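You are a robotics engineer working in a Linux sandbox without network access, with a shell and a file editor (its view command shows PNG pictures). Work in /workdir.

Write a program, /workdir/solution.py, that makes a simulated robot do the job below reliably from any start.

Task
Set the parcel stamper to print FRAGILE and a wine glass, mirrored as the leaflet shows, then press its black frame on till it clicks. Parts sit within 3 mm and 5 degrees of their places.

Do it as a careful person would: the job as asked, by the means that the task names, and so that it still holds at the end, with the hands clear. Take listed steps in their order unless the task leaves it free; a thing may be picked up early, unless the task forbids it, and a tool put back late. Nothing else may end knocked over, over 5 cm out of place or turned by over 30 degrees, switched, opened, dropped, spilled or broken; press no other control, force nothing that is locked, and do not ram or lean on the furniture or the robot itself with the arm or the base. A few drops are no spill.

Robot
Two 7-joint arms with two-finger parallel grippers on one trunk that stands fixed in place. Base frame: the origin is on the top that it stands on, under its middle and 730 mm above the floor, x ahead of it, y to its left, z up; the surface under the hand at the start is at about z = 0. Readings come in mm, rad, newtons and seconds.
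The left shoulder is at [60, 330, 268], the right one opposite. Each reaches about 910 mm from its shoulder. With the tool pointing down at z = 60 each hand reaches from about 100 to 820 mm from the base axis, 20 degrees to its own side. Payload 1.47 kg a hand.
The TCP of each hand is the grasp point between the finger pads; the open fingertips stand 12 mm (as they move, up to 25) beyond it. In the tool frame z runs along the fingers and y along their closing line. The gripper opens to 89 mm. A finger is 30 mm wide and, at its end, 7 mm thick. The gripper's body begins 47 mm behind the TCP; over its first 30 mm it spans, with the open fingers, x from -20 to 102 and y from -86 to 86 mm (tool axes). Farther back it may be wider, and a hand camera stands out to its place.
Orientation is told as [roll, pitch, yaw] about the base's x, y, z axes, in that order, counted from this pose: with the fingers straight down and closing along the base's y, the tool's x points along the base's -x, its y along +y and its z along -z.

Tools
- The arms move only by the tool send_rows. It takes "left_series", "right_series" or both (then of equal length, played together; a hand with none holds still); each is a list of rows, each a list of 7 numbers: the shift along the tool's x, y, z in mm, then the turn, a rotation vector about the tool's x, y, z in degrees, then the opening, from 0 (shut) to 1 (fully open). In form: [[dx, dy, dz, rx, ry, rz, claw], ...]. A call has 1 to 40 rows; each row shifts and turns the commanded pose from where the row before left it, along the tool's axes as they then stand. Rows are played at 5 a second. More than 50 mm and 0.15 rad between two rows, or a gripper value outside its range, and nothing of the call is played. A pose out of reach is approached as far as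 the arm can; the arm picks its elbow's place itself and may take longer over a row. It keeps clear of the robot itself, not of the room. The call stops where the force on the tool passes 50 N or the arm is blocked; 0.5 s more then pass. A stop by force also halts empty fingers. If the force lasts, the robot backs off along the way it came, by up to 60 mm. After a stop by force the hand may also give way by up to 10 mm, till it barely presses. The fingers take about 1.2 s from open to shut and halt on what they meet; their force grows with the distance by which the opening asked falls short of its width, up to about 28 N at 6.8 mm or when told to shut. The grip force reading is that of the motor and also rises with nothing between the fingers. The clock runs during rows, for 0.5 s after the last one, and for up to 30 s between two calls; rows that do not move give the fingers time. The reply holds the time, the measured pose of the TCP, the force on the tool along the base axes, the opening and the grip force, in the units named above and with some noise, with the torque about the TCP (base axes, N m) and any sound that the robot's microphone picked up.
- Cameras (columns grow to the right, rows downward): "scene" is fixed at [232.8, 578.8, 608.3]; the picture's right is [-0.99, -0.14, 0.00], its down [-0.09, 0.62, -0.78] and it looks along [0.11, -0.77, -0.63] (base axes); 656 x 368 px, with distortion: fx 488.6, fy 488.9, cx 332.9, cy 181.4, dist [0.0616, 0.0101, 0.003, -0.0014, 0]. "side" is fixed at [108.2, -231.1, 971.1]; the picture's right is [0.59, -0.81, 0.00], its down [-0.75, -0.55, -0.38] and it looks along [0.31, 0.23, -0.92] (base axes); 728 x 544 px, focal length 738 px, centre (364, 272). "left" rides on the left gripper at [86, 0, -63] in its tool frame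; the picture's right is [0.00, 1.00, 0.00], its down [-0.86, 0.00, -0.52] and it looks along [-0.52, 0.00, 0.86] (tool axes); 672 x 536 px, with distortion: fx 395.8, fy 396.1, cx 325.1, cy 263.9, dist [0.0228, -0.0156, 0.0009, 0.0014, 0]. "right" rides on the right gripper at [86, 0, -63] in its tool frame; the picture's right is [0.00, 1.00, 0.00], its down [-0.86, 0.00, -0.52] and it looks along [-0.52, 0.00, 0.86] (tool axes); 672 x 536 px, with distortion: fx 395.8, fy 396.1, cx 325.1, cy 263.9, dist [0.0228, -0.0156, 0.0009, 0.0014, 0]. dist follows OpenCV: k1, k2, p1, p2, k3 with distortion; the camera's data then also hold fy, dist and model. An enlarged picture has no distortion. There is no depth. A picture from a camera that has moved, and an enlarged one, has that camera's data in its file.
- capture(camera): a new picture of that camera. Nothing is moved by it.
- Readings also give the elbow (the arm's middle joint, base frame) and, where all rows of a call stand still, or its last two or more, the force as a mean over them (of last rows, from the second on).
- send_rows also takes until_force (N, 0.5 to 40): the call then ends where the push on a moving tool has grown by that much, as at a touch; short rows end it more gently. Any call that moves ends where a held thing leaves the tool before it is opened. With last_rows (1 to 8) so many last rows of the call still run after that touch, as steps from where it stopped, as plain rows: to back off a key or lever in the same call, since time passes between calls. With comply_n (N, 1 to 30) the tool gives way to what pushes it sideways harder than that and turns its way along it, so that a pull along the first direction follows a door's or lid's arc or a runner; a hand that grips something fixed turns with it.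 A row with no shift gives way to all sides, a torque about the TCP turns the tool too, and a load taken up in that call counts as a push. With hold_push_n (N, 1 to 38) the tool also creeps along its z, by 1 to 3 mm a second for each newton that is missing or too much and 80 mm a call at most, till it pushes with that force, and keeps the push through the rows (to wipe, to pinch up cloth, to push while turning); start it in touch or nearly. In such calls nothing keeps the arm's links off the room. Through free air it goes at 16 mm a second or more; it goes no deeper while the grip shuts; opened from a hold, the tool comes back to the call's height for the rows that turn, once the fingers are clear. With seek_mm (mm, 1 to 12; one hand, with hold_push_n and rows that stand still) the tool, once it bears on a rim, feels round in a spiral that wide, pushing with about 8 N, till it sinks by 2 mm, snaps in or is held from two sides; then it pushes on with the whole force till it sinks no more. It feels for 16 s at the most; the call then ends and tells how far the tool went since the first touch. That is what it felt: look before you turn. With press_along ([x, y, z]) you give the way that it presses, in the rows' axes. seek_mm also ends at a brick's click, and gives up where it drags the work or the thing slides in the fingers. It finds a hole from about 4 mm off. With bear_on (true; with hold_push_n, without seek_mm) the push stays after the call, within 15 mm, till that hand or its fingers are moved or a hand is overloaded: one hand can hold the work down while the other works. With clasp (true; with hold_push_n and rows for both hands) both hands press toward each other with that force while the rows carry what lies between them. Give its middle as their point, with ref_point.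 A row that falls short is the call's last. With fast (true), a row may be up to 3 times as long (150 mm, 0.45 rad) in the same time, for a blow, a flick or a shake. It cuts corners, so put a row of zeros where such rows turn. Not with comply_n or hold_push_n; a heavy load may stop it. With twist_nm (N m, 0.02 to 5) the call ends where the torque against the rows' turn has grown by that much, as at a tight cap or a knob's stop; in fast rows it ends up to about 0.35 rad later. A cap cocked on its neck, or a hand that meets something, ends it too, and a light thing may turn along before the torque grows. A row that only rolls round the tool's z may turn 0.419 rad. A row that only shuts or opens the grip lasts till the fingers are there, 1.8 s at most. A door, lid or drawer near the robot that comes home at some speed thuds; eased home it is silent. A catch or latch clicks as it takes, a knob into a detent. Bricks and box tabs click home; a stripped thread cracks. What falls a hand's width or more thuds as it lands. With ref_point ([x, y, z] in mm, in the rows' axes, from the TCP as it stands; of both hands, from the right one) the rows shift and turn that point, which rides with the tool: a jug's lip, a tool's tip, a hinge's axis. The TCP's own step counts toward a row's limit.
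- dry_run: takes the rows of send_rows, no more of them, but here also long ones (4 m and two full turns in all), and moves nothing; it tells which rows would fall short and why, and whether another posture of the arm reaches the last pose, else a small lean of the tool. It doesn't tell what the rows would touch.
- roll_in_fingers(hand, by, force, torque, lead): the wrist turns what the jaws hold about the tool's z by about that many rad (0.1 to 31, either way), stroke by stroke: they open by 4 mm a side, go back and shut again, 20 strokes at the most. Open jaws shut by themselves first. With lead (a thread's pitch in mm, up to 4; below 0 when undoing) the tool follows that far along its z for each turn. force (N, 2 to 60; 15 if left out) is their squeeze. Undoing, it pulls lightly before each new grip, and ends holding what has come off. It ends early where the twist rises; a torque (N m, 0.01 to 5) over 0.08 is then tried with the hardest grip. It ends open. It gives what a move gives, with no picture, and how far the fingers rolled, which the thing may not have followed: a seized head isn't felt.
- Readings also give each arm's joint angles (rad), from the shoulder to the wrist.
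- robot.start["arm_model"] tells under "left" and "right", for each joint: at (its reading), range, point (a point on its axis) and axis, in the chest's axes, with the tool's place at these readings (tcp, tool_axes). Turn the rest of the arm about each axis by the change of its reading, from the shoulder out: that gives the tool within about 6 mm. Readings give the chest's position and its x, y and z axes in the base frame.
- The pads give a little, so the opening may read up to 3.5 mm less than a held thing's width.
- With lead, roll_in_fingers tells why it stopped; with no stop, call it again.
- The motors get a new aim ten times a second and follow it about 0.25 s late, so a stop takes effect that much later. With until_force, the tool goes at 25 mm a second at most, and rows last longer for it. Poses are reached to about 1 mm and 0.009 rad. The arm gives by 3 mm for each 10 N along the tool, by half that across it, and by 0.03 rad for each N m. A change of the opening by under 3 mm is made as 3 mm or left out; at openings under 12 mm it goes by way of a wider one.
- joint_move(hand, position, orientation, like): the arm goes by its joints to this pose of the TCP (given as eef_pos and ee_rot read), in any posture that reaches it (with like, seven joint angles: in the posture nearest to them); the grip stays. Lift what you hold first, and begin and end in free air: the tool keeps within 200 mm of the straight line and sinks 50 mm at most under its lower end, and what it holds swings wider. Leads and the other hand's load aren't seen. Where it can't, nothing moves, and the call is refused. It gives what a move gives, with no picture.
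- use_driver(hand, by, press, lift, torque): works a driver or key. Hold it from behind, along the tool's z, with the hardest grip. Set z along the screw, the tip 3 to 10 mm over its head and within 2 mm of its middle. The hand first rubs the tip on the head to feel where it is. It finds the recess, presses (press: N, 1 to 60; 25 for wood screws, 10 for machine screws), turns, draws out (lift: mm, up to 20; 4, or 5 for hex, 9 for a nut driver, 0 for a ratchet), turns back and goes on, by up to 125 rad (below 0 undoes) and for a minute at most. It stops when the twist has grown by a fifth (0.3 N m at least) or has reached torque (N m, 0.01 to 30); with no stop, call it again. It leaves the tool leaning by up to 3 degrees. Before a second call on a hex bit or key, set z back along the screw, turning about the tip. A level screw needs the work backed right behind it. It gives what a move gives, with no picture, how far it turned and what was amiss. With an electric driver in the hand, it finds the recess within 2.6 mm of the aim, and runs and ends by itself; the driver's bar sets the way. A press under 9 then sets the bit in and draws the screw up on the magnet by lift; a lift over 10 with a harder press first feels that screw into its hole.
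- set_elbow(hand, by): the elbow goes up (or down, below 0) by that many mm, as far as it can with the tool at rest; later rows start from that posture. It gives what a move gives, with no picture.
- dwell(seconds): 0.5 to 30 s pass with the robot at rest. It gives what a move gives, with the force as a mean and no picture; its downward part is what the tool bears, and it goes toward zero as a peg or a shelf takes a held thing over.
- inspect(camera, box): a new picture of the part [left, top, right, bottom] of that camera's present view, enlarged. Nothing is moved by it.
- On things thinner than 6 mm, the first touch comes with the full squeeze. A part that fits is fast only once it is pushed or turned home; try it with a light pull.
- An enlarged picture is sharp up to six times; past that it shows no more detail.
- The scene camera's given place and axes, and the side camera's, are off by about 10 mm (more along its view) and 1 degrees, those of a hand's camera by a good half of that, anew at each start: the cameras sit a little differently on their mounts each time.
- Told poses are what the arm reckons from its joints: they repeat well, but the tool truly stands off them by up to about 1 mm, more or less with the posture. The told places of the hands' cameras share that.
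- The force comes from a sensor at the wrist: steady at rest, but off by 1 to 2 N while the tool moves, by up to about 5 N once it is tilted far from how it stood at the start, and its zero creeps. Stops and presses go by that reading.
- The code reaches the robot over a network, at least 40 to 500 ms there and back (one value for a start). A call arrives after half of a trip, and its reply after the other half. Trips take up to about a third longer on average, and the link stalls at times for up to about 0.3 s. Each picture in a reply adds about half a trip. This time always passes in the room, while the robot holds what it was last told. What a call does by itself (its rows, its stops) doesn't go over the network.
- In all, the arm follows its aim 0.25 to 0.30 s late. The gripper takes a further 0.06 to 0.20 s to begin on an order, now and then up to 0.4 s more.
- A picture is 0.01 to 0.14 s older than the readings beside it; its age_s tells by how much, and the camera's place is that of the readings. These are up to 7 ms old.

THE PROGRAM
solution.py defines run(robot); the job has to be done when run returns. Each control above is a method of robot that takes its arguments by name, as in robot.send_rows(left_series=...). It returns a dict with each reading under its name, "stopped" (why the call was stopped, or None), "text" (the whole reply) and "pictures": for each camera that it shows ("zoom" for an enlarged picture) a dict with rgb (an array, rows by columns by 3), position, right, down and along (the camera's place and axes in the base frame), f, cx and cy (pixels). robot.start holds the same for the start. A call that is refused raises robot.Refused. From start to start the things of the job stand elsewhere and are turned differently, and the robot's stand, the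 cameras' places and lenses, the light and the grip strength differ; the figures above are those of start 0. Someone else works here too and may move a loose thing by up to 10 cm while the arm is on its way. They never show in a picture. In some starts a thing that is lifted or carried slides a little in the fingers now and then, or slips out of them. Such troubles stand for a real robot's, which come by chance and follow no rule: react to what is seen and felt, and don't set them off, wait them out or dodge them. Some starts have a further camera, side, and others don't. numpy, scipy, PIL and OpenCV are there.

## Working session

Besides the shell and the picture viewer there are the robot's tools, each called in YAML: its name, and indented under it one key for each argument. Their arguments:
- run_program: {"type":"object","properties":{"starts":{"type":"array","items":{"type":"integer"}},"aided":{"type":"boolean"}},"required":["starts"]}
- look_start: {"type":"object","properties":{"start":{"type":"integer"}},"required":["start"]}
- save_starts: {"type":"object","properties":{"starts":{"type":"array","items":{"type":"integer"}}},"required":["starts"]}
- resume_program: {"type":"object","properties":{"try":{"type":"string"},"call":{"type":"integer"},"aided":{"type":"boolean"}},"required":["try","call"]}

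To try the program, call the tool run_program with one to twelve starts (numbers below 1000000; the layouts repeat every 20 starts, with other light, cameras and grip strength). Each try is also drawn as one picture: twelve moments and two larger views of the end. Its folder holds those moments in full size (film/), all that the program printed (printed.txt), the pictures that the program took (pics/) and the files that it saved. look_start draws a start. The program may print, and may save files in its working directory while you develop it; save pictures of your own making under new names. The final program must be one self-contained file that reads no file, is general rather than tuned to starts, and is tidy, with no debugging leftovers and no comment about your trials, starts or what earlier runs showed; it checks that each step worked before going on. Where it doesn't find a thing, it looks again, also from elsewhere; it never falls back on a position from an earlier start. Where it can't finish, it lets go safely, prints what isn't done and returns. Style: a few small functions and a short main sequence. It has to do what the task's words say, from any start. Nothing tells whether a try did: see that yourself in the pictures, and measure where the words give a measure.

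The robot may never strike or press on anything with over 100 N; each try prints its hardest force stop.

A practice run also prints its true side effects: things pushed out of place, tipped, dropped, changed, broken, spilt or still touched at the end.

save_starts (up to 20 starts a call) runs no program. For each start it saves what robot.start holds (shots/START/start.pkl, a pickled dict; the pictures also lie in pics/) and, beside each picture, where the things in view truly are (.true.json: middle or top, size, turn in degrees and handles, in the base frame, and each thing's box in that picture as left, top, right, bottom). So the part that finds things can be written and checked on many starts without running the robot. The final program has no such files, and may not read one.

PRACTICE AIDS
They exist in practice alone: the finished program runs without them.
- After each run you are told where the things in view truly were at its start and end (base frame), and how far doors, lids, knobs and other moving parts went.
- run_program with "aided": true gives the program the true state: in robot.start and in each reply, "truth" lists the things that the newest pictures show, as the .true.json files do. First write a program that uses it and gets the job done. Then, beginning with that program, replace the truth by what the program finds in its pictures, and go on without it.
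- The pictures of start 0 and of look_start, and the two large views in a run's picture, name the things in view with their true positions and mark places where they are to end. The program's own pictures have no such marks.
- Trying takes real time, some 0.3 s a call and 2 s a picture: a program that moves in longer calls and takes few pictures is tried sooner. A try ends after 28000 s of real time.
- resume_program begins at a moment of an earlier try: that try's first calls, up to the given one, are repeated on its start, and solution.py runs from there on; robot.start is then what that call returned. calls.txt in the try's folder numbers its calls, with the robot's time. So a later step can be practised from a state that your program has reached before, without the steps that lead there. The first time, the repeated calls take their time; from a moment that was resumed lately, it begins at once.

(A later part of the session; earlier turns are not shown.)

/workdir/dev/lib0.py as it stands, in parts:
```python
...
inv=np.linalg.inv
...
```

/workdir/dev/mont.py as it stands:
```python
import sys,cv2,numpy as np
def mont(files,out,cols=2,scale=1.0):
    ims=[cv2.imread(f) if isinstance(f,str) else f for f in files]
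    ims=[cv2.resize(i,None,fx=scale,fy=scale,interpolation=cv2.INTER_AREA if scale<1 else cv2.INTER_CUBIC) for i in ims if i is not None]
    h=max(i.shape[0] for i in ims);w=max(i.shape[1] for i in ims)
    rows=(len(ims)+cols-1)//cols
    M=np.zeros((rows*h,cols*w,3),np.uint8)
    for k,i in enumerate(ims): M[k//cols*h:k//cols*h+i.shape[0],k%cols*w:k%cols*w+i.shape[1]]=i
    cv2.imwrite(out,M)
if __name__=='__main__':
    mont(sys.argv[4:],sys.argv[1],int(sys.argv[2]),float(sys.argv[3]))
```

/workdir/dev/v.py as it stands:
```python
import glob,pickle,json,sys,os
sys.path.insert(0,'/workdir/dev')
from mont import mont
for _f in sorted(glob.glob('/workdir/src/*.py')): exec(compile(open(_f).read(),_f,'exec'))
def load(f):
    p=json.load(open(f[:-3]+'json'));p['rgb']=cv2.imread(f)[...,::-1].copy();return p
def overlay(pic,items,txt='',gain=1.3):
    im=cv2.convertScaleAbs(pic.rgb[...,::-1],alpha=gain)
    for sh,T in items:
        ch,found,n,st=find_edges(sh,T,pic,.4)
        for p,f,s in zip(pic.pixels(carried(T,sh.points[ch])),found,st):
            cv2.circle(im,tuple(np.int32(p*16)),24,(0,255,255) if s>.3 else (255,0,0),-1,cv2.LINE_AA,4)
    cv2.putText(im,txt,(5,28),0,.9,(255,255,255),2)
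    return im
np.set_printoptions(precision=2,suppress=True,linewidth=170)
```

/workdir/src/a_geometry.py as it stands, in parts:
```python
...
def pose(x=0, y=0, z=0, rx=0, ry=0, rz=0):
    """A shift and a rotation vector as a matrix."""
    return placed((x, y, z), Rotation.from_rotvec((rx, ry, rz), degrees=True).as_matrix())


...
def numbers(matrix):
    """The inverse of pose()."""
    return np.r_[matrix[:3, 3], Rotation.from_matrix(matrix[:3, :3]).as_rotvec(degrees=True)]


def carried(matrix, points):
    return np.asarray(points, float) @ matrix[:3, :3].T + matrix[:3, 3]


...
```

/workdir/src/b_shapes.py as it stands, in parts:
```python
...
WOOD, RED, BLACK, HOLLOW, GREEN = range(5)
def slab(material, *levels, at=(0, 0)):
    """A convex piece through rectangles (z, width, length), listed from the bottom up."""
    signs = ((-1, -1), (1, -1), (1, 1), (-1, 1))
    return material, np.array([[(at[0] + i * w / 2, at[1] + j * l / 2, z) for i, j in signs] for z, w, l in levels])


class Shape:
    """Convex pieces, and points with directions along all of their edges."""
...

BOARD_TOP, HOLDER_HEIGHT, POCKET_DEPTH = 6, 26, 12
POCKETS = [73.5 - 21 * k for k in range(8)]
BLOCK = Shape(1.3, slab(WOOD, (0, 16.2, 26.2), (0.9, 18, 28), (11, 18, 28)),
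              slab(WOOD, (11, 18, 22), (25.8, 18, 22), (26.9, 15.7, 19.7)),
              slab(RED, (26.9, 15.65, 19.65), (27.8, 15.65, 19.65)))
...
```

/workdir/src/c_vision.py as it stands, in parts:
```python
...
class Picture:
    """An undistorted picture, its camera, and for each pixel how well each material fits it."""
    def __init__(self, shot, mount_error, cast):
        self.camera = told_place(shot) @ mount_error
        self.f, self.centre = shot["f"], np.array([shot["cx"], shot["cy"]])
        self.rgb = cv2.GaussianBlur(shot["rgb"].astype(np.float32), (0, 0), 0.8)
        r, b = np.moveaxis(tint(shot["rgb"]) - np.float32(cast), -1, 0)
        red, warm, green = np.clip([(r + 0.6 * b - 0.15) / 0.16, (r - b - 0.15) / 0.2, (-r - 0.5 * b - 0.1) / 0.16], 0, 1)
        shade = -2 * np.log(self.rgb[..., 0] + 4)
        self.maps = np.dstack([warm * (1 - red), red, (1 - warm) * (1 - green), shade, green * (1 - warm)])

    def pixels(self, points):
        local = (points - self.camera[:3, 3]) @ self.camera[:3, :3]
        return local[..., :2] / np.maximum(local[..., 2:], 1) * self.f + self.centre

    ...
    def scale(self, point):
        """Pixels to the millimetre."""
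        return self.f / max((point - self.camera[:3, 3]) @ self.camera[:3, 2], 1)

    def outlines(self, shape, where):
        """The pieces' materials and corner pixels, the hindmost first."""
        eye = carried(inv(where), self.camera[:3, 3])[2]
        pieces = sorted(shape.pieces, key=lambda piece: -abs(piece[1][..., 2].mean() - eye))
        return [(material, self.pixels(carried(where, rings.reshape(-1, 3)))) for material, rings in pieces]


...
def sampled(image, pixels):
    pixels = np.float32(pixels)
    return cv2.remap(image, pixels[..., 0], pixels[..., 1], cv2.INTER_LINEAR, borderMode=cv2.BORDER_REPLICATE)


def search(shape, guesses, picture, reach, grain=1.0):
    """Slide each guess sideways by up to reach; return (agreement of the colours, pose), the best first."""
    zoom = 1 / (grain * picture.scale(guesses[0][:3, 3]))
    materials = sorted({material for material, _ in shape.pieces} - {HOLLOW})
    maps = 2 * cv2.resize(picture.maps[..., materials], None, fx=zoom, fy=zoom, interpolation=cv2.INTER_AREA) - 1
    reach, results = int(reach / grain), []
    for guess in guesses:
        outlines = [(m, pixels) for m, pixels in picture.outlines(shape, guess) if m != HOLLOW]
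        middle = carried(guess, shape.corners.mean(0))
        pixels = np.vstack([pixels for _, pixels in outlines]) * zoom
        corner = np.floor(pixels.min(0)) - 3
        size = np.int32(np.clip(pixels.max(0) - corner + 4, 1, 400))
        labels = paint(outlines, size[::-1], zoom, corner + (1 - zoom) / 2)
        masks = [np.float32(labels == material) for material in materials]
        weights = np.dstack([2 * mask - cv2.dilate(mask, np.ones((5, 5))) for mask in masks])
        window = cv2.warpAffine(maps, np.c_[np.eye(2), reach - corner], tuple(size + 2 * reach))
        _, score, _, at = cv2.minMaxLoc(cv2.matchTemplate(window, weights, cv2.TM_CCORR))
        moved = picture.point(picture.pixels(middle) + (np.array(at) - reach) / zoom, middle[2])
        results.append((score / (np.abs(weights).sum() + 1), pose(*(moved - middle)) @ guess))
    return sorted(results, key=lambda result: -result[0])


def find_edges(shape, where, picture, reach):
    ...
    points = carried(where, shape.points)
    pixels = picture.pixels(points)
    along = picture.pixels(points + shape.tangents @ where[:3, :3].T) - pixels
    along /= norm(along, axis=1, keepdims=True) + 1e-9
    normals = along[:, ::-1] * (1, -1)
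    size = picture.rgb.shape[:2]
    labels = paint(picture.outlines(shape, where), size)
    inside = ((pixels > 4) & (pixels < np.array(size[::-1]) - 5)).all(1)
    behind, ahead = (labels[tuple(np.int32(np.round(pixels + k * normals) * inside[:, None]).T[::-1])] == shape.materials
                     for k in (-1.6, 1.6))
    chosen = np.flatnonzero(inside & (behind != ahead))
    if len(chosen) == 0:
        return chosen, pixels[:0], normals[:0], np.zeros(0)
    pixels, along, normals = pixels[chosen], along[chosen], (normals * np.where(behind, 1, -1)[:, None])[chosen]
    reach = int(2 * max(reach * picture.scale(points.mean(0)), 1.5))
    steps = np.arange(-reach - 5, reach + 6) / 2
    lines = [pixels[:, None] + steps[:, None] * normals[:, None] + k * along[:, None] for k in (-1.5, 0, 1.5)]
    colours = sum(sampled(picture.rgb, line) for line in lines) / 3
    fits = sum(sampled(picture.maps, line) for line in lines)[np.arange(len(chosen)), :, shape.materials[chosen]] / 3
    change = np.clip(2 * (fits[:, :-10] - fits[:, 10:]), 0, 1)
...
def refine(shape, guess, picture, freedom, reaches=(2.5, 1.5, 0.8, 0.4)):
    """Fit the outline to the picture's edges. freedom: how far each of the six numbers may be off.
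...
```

View /workdir/dev/m1.png

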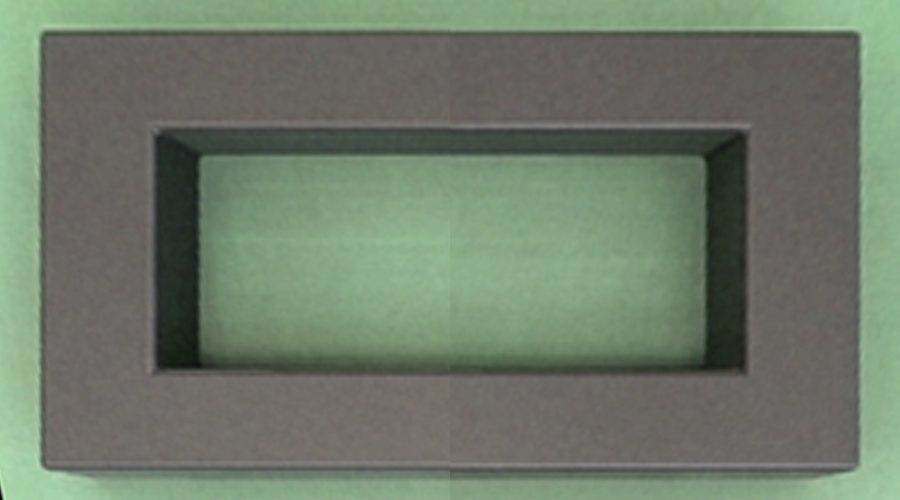

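```bash
cd /workdir
python3 - <<'E'
s=open('src/b_shapes.py').read()
a=s.index('FRAME =')
s=s[:a]+'''FRAME = Shape(3, *(slab(BLACK, (0.3, 192, 9.9), (10.7, 192, 9.9), at=(0, y)) for y in (-17.05, 17.05)),
              *(slab(BLACK, (0.3, 11.5, 44), (10.7, 11.5, 44), at=(x, 0)) for x in (-90.25, 90.25)))
STOPS = Shape(3, *(slab(WOOD, (0, 36, 25), (12, 36, 25), at=(x, y)) for x in (-89, 89) for y in (-19.5, 19.5)))
BOARD = Shape(3, slab(GREEN, (0, 700, 290), at=(0, 10)))


def arc(x, y, rx, ry, first, last):
    return [(x + rx * np.cos(a), y + ry * np.sin(a)) for a in np.radians(np.linspace(first, last, 16))]


# The raised signs as seen from above (mirrored): the middle lines of their strokes.
SIGNS = {
    "F": [[(-3, 6.3), (2.8, 6.3), (2.8, -6.5)], [(2.8, 0.4), (-3, 0.4)]],
    "R": [[(4.6, -6.5), (4.6, 6.3), *arc(1.3, 3.1, 3.1, 3.2, 90, 270), (4.6, -0.1)], [(0.4, -0.5), (-4, -6.7)]],
    "A": [[(-5.6, -6.7), (0, 6.5), (5.6, -6.7)], [(-3.8, -2.1), (3.8, -2.1)]],
    "G": [[*arc(-0.7, 0, 6.2, 6.4, 132, -135), (-5.3, -1.1), (-2.3, -1.1)]],
    "I": [[(0, 6.5), (0, -6.5)]],
    "L": [[(3.2, 6.5), (3.2, -6.3), (-3.4, -6.3)]],
    "E": [[(-3.2, 6.3), (3, 6.3), (3, -6.3), (-3.2, -6.3)], [(3, 0), (-3, 0)]],
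    "glass": [[(0, -7.3), (0, 0), (-1.8, 0.3), (-3.8, 3.2), (-3.6, 6.6), (3.6, 6.6), (3.8, 3.2), (1.8, 0.3), (0, 0)],
              [(-2, 4.2), (2, 4.2), (2, 2.2), (-2, 2.2)], [(-2.8, -7.3), (2.8, -7.3)]],
    "O": [arc(0, 0, 6.4, 6.4, 0, 360)],
    "P": [[(3.3, -6.5), (3.3, 6.3), *arc(-0.2, 3.1, 3.3, 3.2, 90, 270), (3.3, -0.1)]],
    "T": [[(-5.2, 6.3), (5.2, 6.3)], [(0, 6.3), (0, -6.5)]],
}
TEXT = ["F", "R", "A", "G", "I", "L", "E", "glass"]  # in the order of POCKETS


def resting(shape, turn):
    """The turned shape with its middle over the origin and its lowest corner at z = 0."""
    corners = carried(turn, shape.corners)
    return pose(*-corners.mean(0)[:2], -corners[:, 2].min()) @ turn


# How a block may be found: standing, leaning, lying on either kind of side, or on its head.
ATTITUDES = [[resting(BLOCK, pose(rz=yaw) @ pose(rx=rx, ry=ry)) for yaw in range(0, 360, 12)]
             for rx, ry in ((0, 0), (20, 0), (0, 20), (14, 14), (-14, 14), (45, 0), (0, 45), (0, 90), (101, 0), (180, 0))]
'''
s=s.replace("6, 26, 12","6, 26, 11")
open('src/b_shapes.py','w').write(s)
s=open('src/c_vision.py').read()
s=s.replace("""green * (1 - warm)])
""","""green * (1 - warm)])
        self.hidden = np.zeros(self.rgb.shape[:2], np.uint8)
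""")
s=s.replace('''    def outlines(self''','''    def hide(self, corners):
        """Leave what a convex thing covers out of every later fit."""
        hull = cv2.convexHull(np.int32(self.pixels(corners)))
        cv2.fillConvexPoly(self.hidden, hull, 1)
        cv2.polylines(self.hidden, [hull], True, 1, int(2 * self.scale(corners.mean(0))) + 2)

    def outlines(self''')
s=s.replace("""    maps = 2 * cv2.resize(picture.maps[..., materials], None, fx=zoom, fy=zoom, interpolation=cv2.INTER_AREA) - 1
""","""    maps = (2 * picture.maps[..., materials] - 1) * (1 - picture.hidden[..., None])
    maps = cv2.resize(maps, None, fx=zoom, fy=zoom, interpolation=cv2.INTER_AREA)
""")
s=s.replace("""    behind, ahead = (labels[tuple(np.int32(np.round(pixels + k * normals) * inside[:, None]).T[::-1])] == shape.materials
                     for k in (-1.6, 1.6))
    chosen = np.flatnonzero(inside & (behind != ahead))
""","""    behind, ahead = (tuple(np.int32(np.round(pixels + k * normals) * inside[:, None]).T[::-1]) for k in (-1.6, 1.6))
    inside &= picture.hidden[behind] == 0
    behind, ahead = labels[behind] == shape.materials, labels[ahead] == shape.materials
    chosen = np.flatnonzero(inside & (behind != ahead))
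""")
s+='''

def best_fit(shape, families, picture, reach, freedom, grain=1.0):
    """Refine the best guess of the most promising families. Returns (quality from 0 to 1, pose)."""
    found = sorted((search(shape, family, picture, reach, grain)[0] for family in families), key=lambda f: -f[0])
    fits = [refine(shape, where, picture, freedom, grain * np.array([2.5, 2, 1.5, 0.8, 0.4])) for _, where in found[:4]]
    fits = [(share + search(shape, [where], picture, 0, grain)[0][0] / 2, where) for share, where in fits]
    quality, where = max(fits, key=lambda fit: fit[0])
    return quality / 1.5, where


def sign_template(strokes):
    image = np.zeros((200, 160), np.float32)
    cv2.polylines(image, [np.int32(np.array(stroke) * 10 + (80, 100)) for stroke in strokes], False, 1, 28)
    return cv2.GaussianBlur(cv2.resize(image, (32, 40), interpolation=cv2.INTER_AREA), (0, 0), 1)[2:-2, 2:-2]


TEMPLATES = {name: sign_template(strokes) for name, strokes in SIGNS.items()}


def read_sign(where, picture):
    """The name of the sign on a block (None if it can't be read) and its pose with y toward the sign's top."""
    x, y = np.meshgrid(np.arange(-7.75, 8, 0.5), np.arange(-9.75, 10, 0.5))
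    points = carried(where, np.dstack([x, y, np.full_like(x, 28.8)]))
    toward = picture.camera[:3, 3] - points[20, 16]
    if toward @ where[:3, 2] < 0.45 * norm(toward):
        return None, where
    face = -cv2.GaussianBlur(sampled(picture.rgb[..., 0], picture.pixels(points)), (0, 0), 0.8)
    scores = sorted((cv2.matchTemplate(np.rot90(face, turn // 90).copy(), template, cv2.TM_CCOEFF_NORMED).max(), name, turn)
                    for name, template in TEMPLATES.items() for turn in (0, 180))
    score, name, turn = scores[-1]
    return (name, where @ pose(rz=turn)) if score > 0.7 else (None, where)
'''
open('src/c_vision.py','w').write(s)
E
cat > dev/t1.py <<'E'
from v import *
import time
fix=pickle.load(open('dev/fix0.pkl','rb'));cast=(0.04,-.05)
f=sorted(glob.glob('runs/003_start0/pics/*zoom.png'))
V=[(Picture(load(f[k]),fix,cast),pose(277,-280,6,0,0,-87) if k<7 else pose(374,-379,6,0,0,67)) for k in range(4,12)]
L=pickle.load(open('runs/004_start0/log.pkl','rb'))
tr={t['name']:t for t in json.load(open('shots/0/pics/000_side.true.json'))['things']}
V+=[(Picture(l['pic'],fix,cast),pose(*tr[l['tag']]['centre'][:2],6,0,0,tr[l['tag']]['yaw'])) for l in L if 'block' in l['tag']]
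def scores(where,picture):
    x, y = np.meshgrid(np.arange(-7.75, 8, 0.5), np.arange(-9.75, 10, 0.5))
    points = carried(where, np.dstack([x, y, np.full_like(x, 28.8)]))
    face = -cv2.GaussianBlur(sampled(picture.rgb[..., 0], picture.pixels(points)), (0, 0), 0.8)
    return sorted((round(float(cv2.matchTemplate(np.rot90(face, turn // 90).copy(), template, cv2.TM_CCOEFF_NORMED).max()),2), name, turn) for name, template in TEMPLATES.items() for turn in (0, 180))[::-1][:3]
if __name__=='__main__':
  for p,T in V:
    t=time.time();s=pose(*(T[:2,3]+[4,-5]),4)
    q,W=best_fit(BLOCK,[[s@a for a in fam] for fam in ATTITUDES],p,14,np.array([6,6,6,10,10,10.]))
    n,W=read_sign(W,p);print(round(q,2),n,numbers(inv(T)@W),scores(W,p),round(time.time()-t,2))
E
python3 dev/t1.py; python3 - <<'E'
import pickle,numpy as np
for s in range(20):
    d=pickle.load(open(f'/workdir/shots/{s}/start.pkl','rb'));p=d['pictures']['right']
    print(s,(np.diag([-1,1,-1])@(p['position']-d['right_eef_pos'])).round(0),(np.diag([-1,1,-1])@p['along']).round(2),end=' | ')
E
```

```text
0.88 T [-1.77  0.37  0.44  1.6  -0.11  0.84] [(0.89, 'T', 0), (0.73, 'glass', 0), (0.61, 'I', 180)] 0.49
0.91 T [-1.53  1.07 -0.15  0.9  -0.69  1.33] [(0.89, 'T', 0), (0.73, 'glass', 0), (0.66, 'I', 180)] 0.44
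0.89 T [-1.02  1.31 -0.09  0.3  -0.66  1.07] [(0.87, 'T', 0), (0.74, 'glass', 0), (0.66, 'I', 180)] 0.47
0.88 R [ 2.19 -0.02 -0.07 -0.67 -0.32  0.65] [(0.74, 'R', 0), (0.6, 'A', 0), (0.54, 'P', 0)] 0.46
0.87 None [ 2.23 -0.17 -0.32 -1.3   0.34  0.46] [(0.78, 'R', 0), (0.61, 'P', 0), (0.55, 'F', 0)] 0.43
0.91 None [ 1.64  0.68 -0.03 -0.17 -0.8   0.87] [(0.77, 'R', 0), (0.53, 'P', 0), (0.53, 'A', 0)] 0.47
0.81 None [ 1.71 -0.49 -0.47  0.12  0.96  0.68] [(0.71, 'R', 0), (0.44, 'T', 180), (0.43, 'A', 0)] 0.47
0.87 R [ 2.31 -0.51  0.22 -0.63 -0.23  0.27] [(0.96, 'R', 0), (0.75, 'P', 0), (0.65, 'F', 0)] 0.47
0.89 F [-2.51  0.45  1.03 -0.15  0.59  0.83] [(0.95, 'F', 0), (0.85, 'P', 0), (0.85, 'E', 0)] 0.49
0.86 R [ 1.43  0.19  0.24  0.08 -0.43  0.46] [(0.96, 'R', 0), (0.74, 'P', 0), (0.64, 'F', 0)] 0.49
0.87 A [ 2.44  0.99 -0.26 -0.03 -0.71  1.22] [(0.95, 'A', 0), (0.64, 'R', 0), (0.51, 'glass', 180)] 0.5
0.87 G [ 0.76  1.71 -0.21 -0.23 -0.8   0.93] [(0.88, 'G', 0), (0.74, 'O', 180), (0.74, 'O', 0)] 0.52
0.89 I [ 1.25 -1.91  0.81  0.16 -0.66  0.45] [(0.97, 'I', 0), (0.96, 'I', 180), (0.74, 'T', 0)] 0.5
0.89 L [-0.27 -0.52  0.29  0.34 -0.3   0.41] [(0.97, 'L', 0), (0.7, 'E', 0), (0.54, 'glass', 180)] 0.53
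0.88 E [-0.68 -1.72 -0.55 -0.29 -0.27  0.25] [(0.95, 'E', 0), (0.8, 'F', 0), (0.71, 'L', 0)] 0.53
0.86 glass [-0.84  0.92 -0.06  0.19 -0.67  1.02] [(0.98, 'glass', 0), (0.67, 'T', 0), (0.59, 'P', 0)] 0.52
0.76 O [  -1.64   -0.05   -0.75    0.51    0.58 -179.33] [(0.97, 'O', 180), (0.97, 'O', 0), (0.78, 'G', 180)] 0.53
0.88 T [-0.91  0.74  0.32  0.13 -0.51  0.79] [(0.98, 'T', 0), (0.73, 'glass', 0), (0.72, 'I', 180)] 0.52
0.87 P [ 1.13 -0.4  -0.02 -0.29  0.14  0.59] [(0.97, 'P', 0), (0.87, 'F', 0), (0.71, 'R', 0)] 0.54
0 [ 86.   0. -62.] [-0.52  0.    0.86] | 1 [ 87.  -1. -62.] [-0.52  0.    0.86] | 2 [ 86.  -1. -62.] [-0.52  0.    0.86] | 3 [ 87.  -0. -62.] [-0.52 -0.    0.86] | 4 [ 86.   1. -62.] [-0.52  0.    0.85] | 5 [ 86.  -0. -62.] [-0.52 -0.    0.86] | 6 [ 87.   0. -62.] [-0.52 -0.    0.86] | 7 [ 86.  -0. -62.] [-0.52  0.    0.86] | 8 [ 86.   0. -62.] [-0.52  0.    0.86] | 9 [ 86.  -1. -62.] [-0.52 -0.    0.86] | 10 [ 86.   0. -62.] [-0.52 -0.    0.85] | 11 [ 86.  -0. -62.] [-0.52  0.    0.86] | 12 [ 86.   0. -62.] [-0.52 -0.    0.86] | 13 [ 85.   0. -63.] [-0.52  0.    0.86] | 14 [ 86.  -0. -62.] [-0.52 -0.    0.86] | 15 [ 86.  -1. -62.] [-0.52  0.    0.85] | 16 [ 86.   0. -62.] [-0.52  0.    0.86] | 17 [ 86.  -1. -62.] [-0.52  0.    0.86] | 18 [ 86.  -1. -62.] [-0.52  0.    0.86] | 19 [ 86.  -0. -62.] [-0.52  0.    0.86] | 
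```

```bash
cd /workdir && ls -la . src dev runs && cat src/a_geometry.py src/b_shapes.py
```

```text
.:
total 44
drwxr-xr-x  8 agent agent 4096 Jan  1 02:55 .
drwxr-xr-x 22 root  root  4096 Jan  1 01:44 ..
drwxr-xr-x  2 agent agent 4096 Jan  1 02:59 dev
drwxr-xr-x  2 agent agent 4096 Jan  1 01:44 pics
drwxr-xr-x  6 agent agent 4096 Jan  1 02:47 runs
drwxr-xr-x 22 agent agent 4096 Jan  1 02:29 shots
-rw-r--r--  1 agent agent 5063 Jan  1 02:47 solution.py
drwxr-xr-x  2 agent agent 4096 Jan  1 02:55 src
drwxr-xr-x  3 agent agent 4096 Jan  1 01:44 start0

dev:
total 2756
drwxr-xr-x 2 agent agent    4096 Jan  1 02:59 .
drwxr-xr-x 8 agent agent    4096 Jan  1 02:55 ..
-rw-r--r-- 1 agent agent     915 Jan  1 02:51 col.py
-rw-r--r-- 1 agent agent     278 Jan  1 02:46 fix0.pkl
-rw-r--r-- 1 agent agent    3491 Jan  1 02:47 lib0.py
-rw-r--r-- 1 agent agent  351278 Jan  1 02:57 m1.png
-rw-r--r-- 1 agent agent 1086341 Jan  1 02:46 m2.png
-rw-r--r-- 1 agent agent 1307955 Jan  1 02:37 m3.png
-rw-r--r-- 1 agent agent    2943 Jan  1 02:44 meas.py
-rw-r--r-- 1 agent agent    1453 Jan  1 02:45 meas2.py
-rw-r--r-- 1 agent agent    1006 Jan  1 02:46 meas3.py
-rw-r--r-- 1 agent agent    2017 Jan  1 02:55 meas4.py
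-rw-r--r-- 1 agent agent    2267 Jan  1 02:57 meas5.py
-rw-r--r-- 1 agent agent     653 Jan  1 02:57 meas6.py
-rw-r--r-- 1 agent agent     627 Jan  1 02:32 mont.py
-rw-r--r-- 1 agent agent     194 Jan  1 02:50 showlog.py
-rw-r--r-- 1 agent agent     550 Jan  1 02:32 summ.py
-rw-r--r-- 1 agent agent     305 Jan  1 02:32 summ2.py
-rw-r--r-- 1 agent agent    1288 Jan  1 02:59 t1.py
-rw-r--r-- 1 agent agent     747 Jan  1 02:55 v.py

runs:
total 24
drwxr-xr-x 6 agent agent 4096 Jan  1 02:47 .
drwxr-xr-x 8 agent agent 4096 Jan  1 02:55 ..
drwxr-xr-x 4 agent agent 4096 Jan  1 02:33 002_start0
drwxr-xr-x 4 agent agent 4096 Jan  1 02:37 003_start0
drwxr-xr-x 4 agent agent 4096 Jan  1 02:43 004_start0
drwxr-xr-x 4 agent agent 4096 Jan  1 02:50 005_start0

src:
total 28
drwxr-xr-x 2 agent agent 4096 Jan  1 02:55 .
drwxr-xr-x 8 agent agent 4096 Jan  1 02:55 ..
-rw-r--r-- 1 agent agent 1187 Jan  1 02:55 a_geometry.py
-rw-r--r-- 1 agent agent 3868 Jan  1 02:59 b_shapes.py
-rw-r--r-- 1 agent agent 9786 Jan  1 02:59 c_vision.py
import itertools

import cv2
import numpy as np
from scipy.optimize import least_squares
from scipy.spatial.transform import Rotation

inv, norm = np.linalg.inv, np.linalg.norm


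# ---------------------------------------------------------------- poses (4 x 4, mm and degrees)

def pose(x=0, y=0, z=0, rx=0, ry=0, rz=0):
    """A shift and a rotation vector as a matrix."""
    return placed((x, y, z), Rotation.from_rotvec((rx, ry, rz), degrees=True).as_matrix())


def placed(position, axes):
    matrix = np.eye(4)
    matrix[:3, :3], matrix[:3, 3] = axes, position
    return matrix


def numbers(matrix):
    """The inverse of pose()."""
    return np.r_[matrix[:3, 3], Rotation.from_matrix(matrix[:3, :3]).as_rotvec(degrees=True)]


def carried(matrix, points):
    return np.asarray(points, float) @ matrix[:3, :3].T + matrix[:3, 3]


def heading(vector):
    return np.degrees(np.arctan2(vector[1], vector[0]))


def lean(matrix):
    """The angle between a pose's z and straight up."""
    return np.degrees(np.arccos(np.clip(matrix[2, 2], -1, 1)))


def differs(a, b, mm, degrees):
    change = numbers(inv(a) @ b)
    return norm(change[:3]) > mm or norm(change[3:]) > degrees


# ---------------------------------------------------------------- the parts

WOOD, RED, BLACK, HOLLOW, GREEN = range(5)


def slab(material, *levels, at=(0, 0)):
    """A convex piece through rectangles (z, width, length), listed from the bottom up."""
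    signs = ((-1, -1), (1, -1), (1, 1), (-1, 1))
    return material, np.array([[(at[0] + i * w / 2, at[1] + j * l / 2, z) for i, j in signs] for z, w, l in levels])


class Shape:
    """Convex pieces, and points with directions along all of their edges."""

    def __init__(self, spacing, *pieces):
        self.pieces, self.corners = pieces, np.vstack([rings.reshape(-1, 3) for _, rings in pieces])
        samples = []
        for material, rings in pieces:
            for starts, ends in ((rings, np.roll(rings, 1, 1)), (rings[:-1], rings[1:])):
                for a, b in zip(starts.reshape(-1, 3), ends.reshape(-1, 3)):
                    count = int(norm(b - a) / spacing)
                    samples += [(*(a + (b - a) * (k + 1) / (count + 1)), *(b - a) / norm(b - a), material)
                                for k in range(count)]
        samples = np.array(samples)
        self.points, self.tangents, self.materials = samples[:, :3], samples[:, 3:6], samples[:, 6].astype(int)


BOARD_TOP, HOLDER_HEIGHT, POCKET_DEPTH = 6, 26, 11
POCKETS = [73.5 - 21 * k for k in range(8)]
BLOCK = Shape(1.3, slab(WOOD, (0, 16.2, 26.2), (0.9, 18, 28), (11, 18, 28)),
              slab(WOOD, (11, 18, 22), (25.8, 18, 22), (26.9, 15.7, 19.7)),
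              slab(RED, (26.9, 15.65, 19.65), (27.8, 15.65, 19.65)))
HOLDER = Shape(3, slab(WOOD, (0, 192, 44), (HOLDER_HEIGHT, 192, 44)),
               *(slab(HOLLOW, (HOLDER_HEIGHT, 18.8, 28.8), at=(x, 0)) for x in POCKETS))
FRAME = Shape(3, *(slab(BLACK, (0.3, 192, 9.9), (10.7, 192, 9.9), at=(0, y)) for y in (-17.05, 17.05)),
              *(slab(BLACK, (0.3, 11.5, 44), (10.7, 11.5, 44), at=(x, 0)) for x in (-90.25, 90.25)))
STOPS = Shape(3, *(slab(WOOD, (0, 36, 25), (12, 36, 25), at=(x, y)) for x in (-89, 89) for y in (-19.5, 19.5)))
BOARD = Shape(3, slab(GREEN, (0, 700, 290), at=(0, 10)))


def arc(x, y, rx, ry, first, last):
    return [(x + rx * np.cos(a), y + ry * np.sin(a)) for a in np.radians(np.linspace(first, last, 16))]


# The raised signs as seen from above (mirrored): the middle lines of their strokes.
SIGNS = {
    "F": [[(-3, 6.3), (2.8, 6.3), (2.8, -6.5)], [(2.8, 0.4), (-3, 0.4)]],
    "R": [[(4.6, -6.5), (4.6, 6.3), *arc(1.3, 3.1, 3.1, 3.2, 90, 270), (4.6, -0.1)], [(0.4, -0.5), (-4, -6.7)]],
    "A": [[(-5.6, -6.7), (0, 6.5), (5.6, -6.7)], [(-3.8, -2.1), (3.8, -2.1)]],
    "G": [[*arc(-0.7, 0, 6.2, 6.4, 132, -135), (-5.3, -1.1), (-2.3, -1.1)]],
    "I": [[(0, 6.5), (0, -6.5)]],
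    "L": [[(3.2, 6.5), (3.2, -6.3), (-3.4, -6.3)]],
    "E": [[(-3.2, 6.3), (3, 6.3), (3, -6.3), (-3.2, -6.3)], [(3, 0), (-3, 0)]],
    "glass": [[(0, -7.3), (0, 0), (-1.8, 0.3), (-3.8, 3.2), (-3.6, 6.6), (3.6, 6.6), (3.8, 3.2), (1.8, 0.3), (0, 0)],
              [(-2, 4.2), (2, 4.2), (2, 2.2), (-2, 2.2)], [(-2.8, -7.3), (2.8, -7.3)]],
    "O": [arc(0, 0, 6.4, 6.4, 0, 360)],
    "P": [[(3.3, -6.5), (3.3, 6.3), *arc(-0.2, 3.1, 3.3, 3.2, 90, 270), (3.3, -0.1)]],
    "T": [[(-5.2, 6.3), (5.2, 6.3)], [(0, 6.3), (0, -6.5)]],
}
TEXT = ["F", "R", "A", "G", "I", "L", "E", "glass"]  # in the order of POCKETS


def resting(shape, turn):
    """The turned shape with its middle over the origin and its lowest corner at z = 0."""
    corners = carried(turn, shape.corners)
    return pose(*-corners.mean(0)[:2], -corners[:, 2].min()) @ turn


# How a block may be found: standing, leaning, lying on either kind of side, or on its head.
ATTITUDES = [[resting(BLOCK, pose(rz=yaw) @ pose(rx=rx, ry=ry)) for yaw in range(0, 360, 12)]
             for rx, ry in ((0, 0), (20, 0), (0, 20), (14, 14), (-14, 14), (45, 0), (0, 45), (0, 90), (101, 0), (180, 0))]
```

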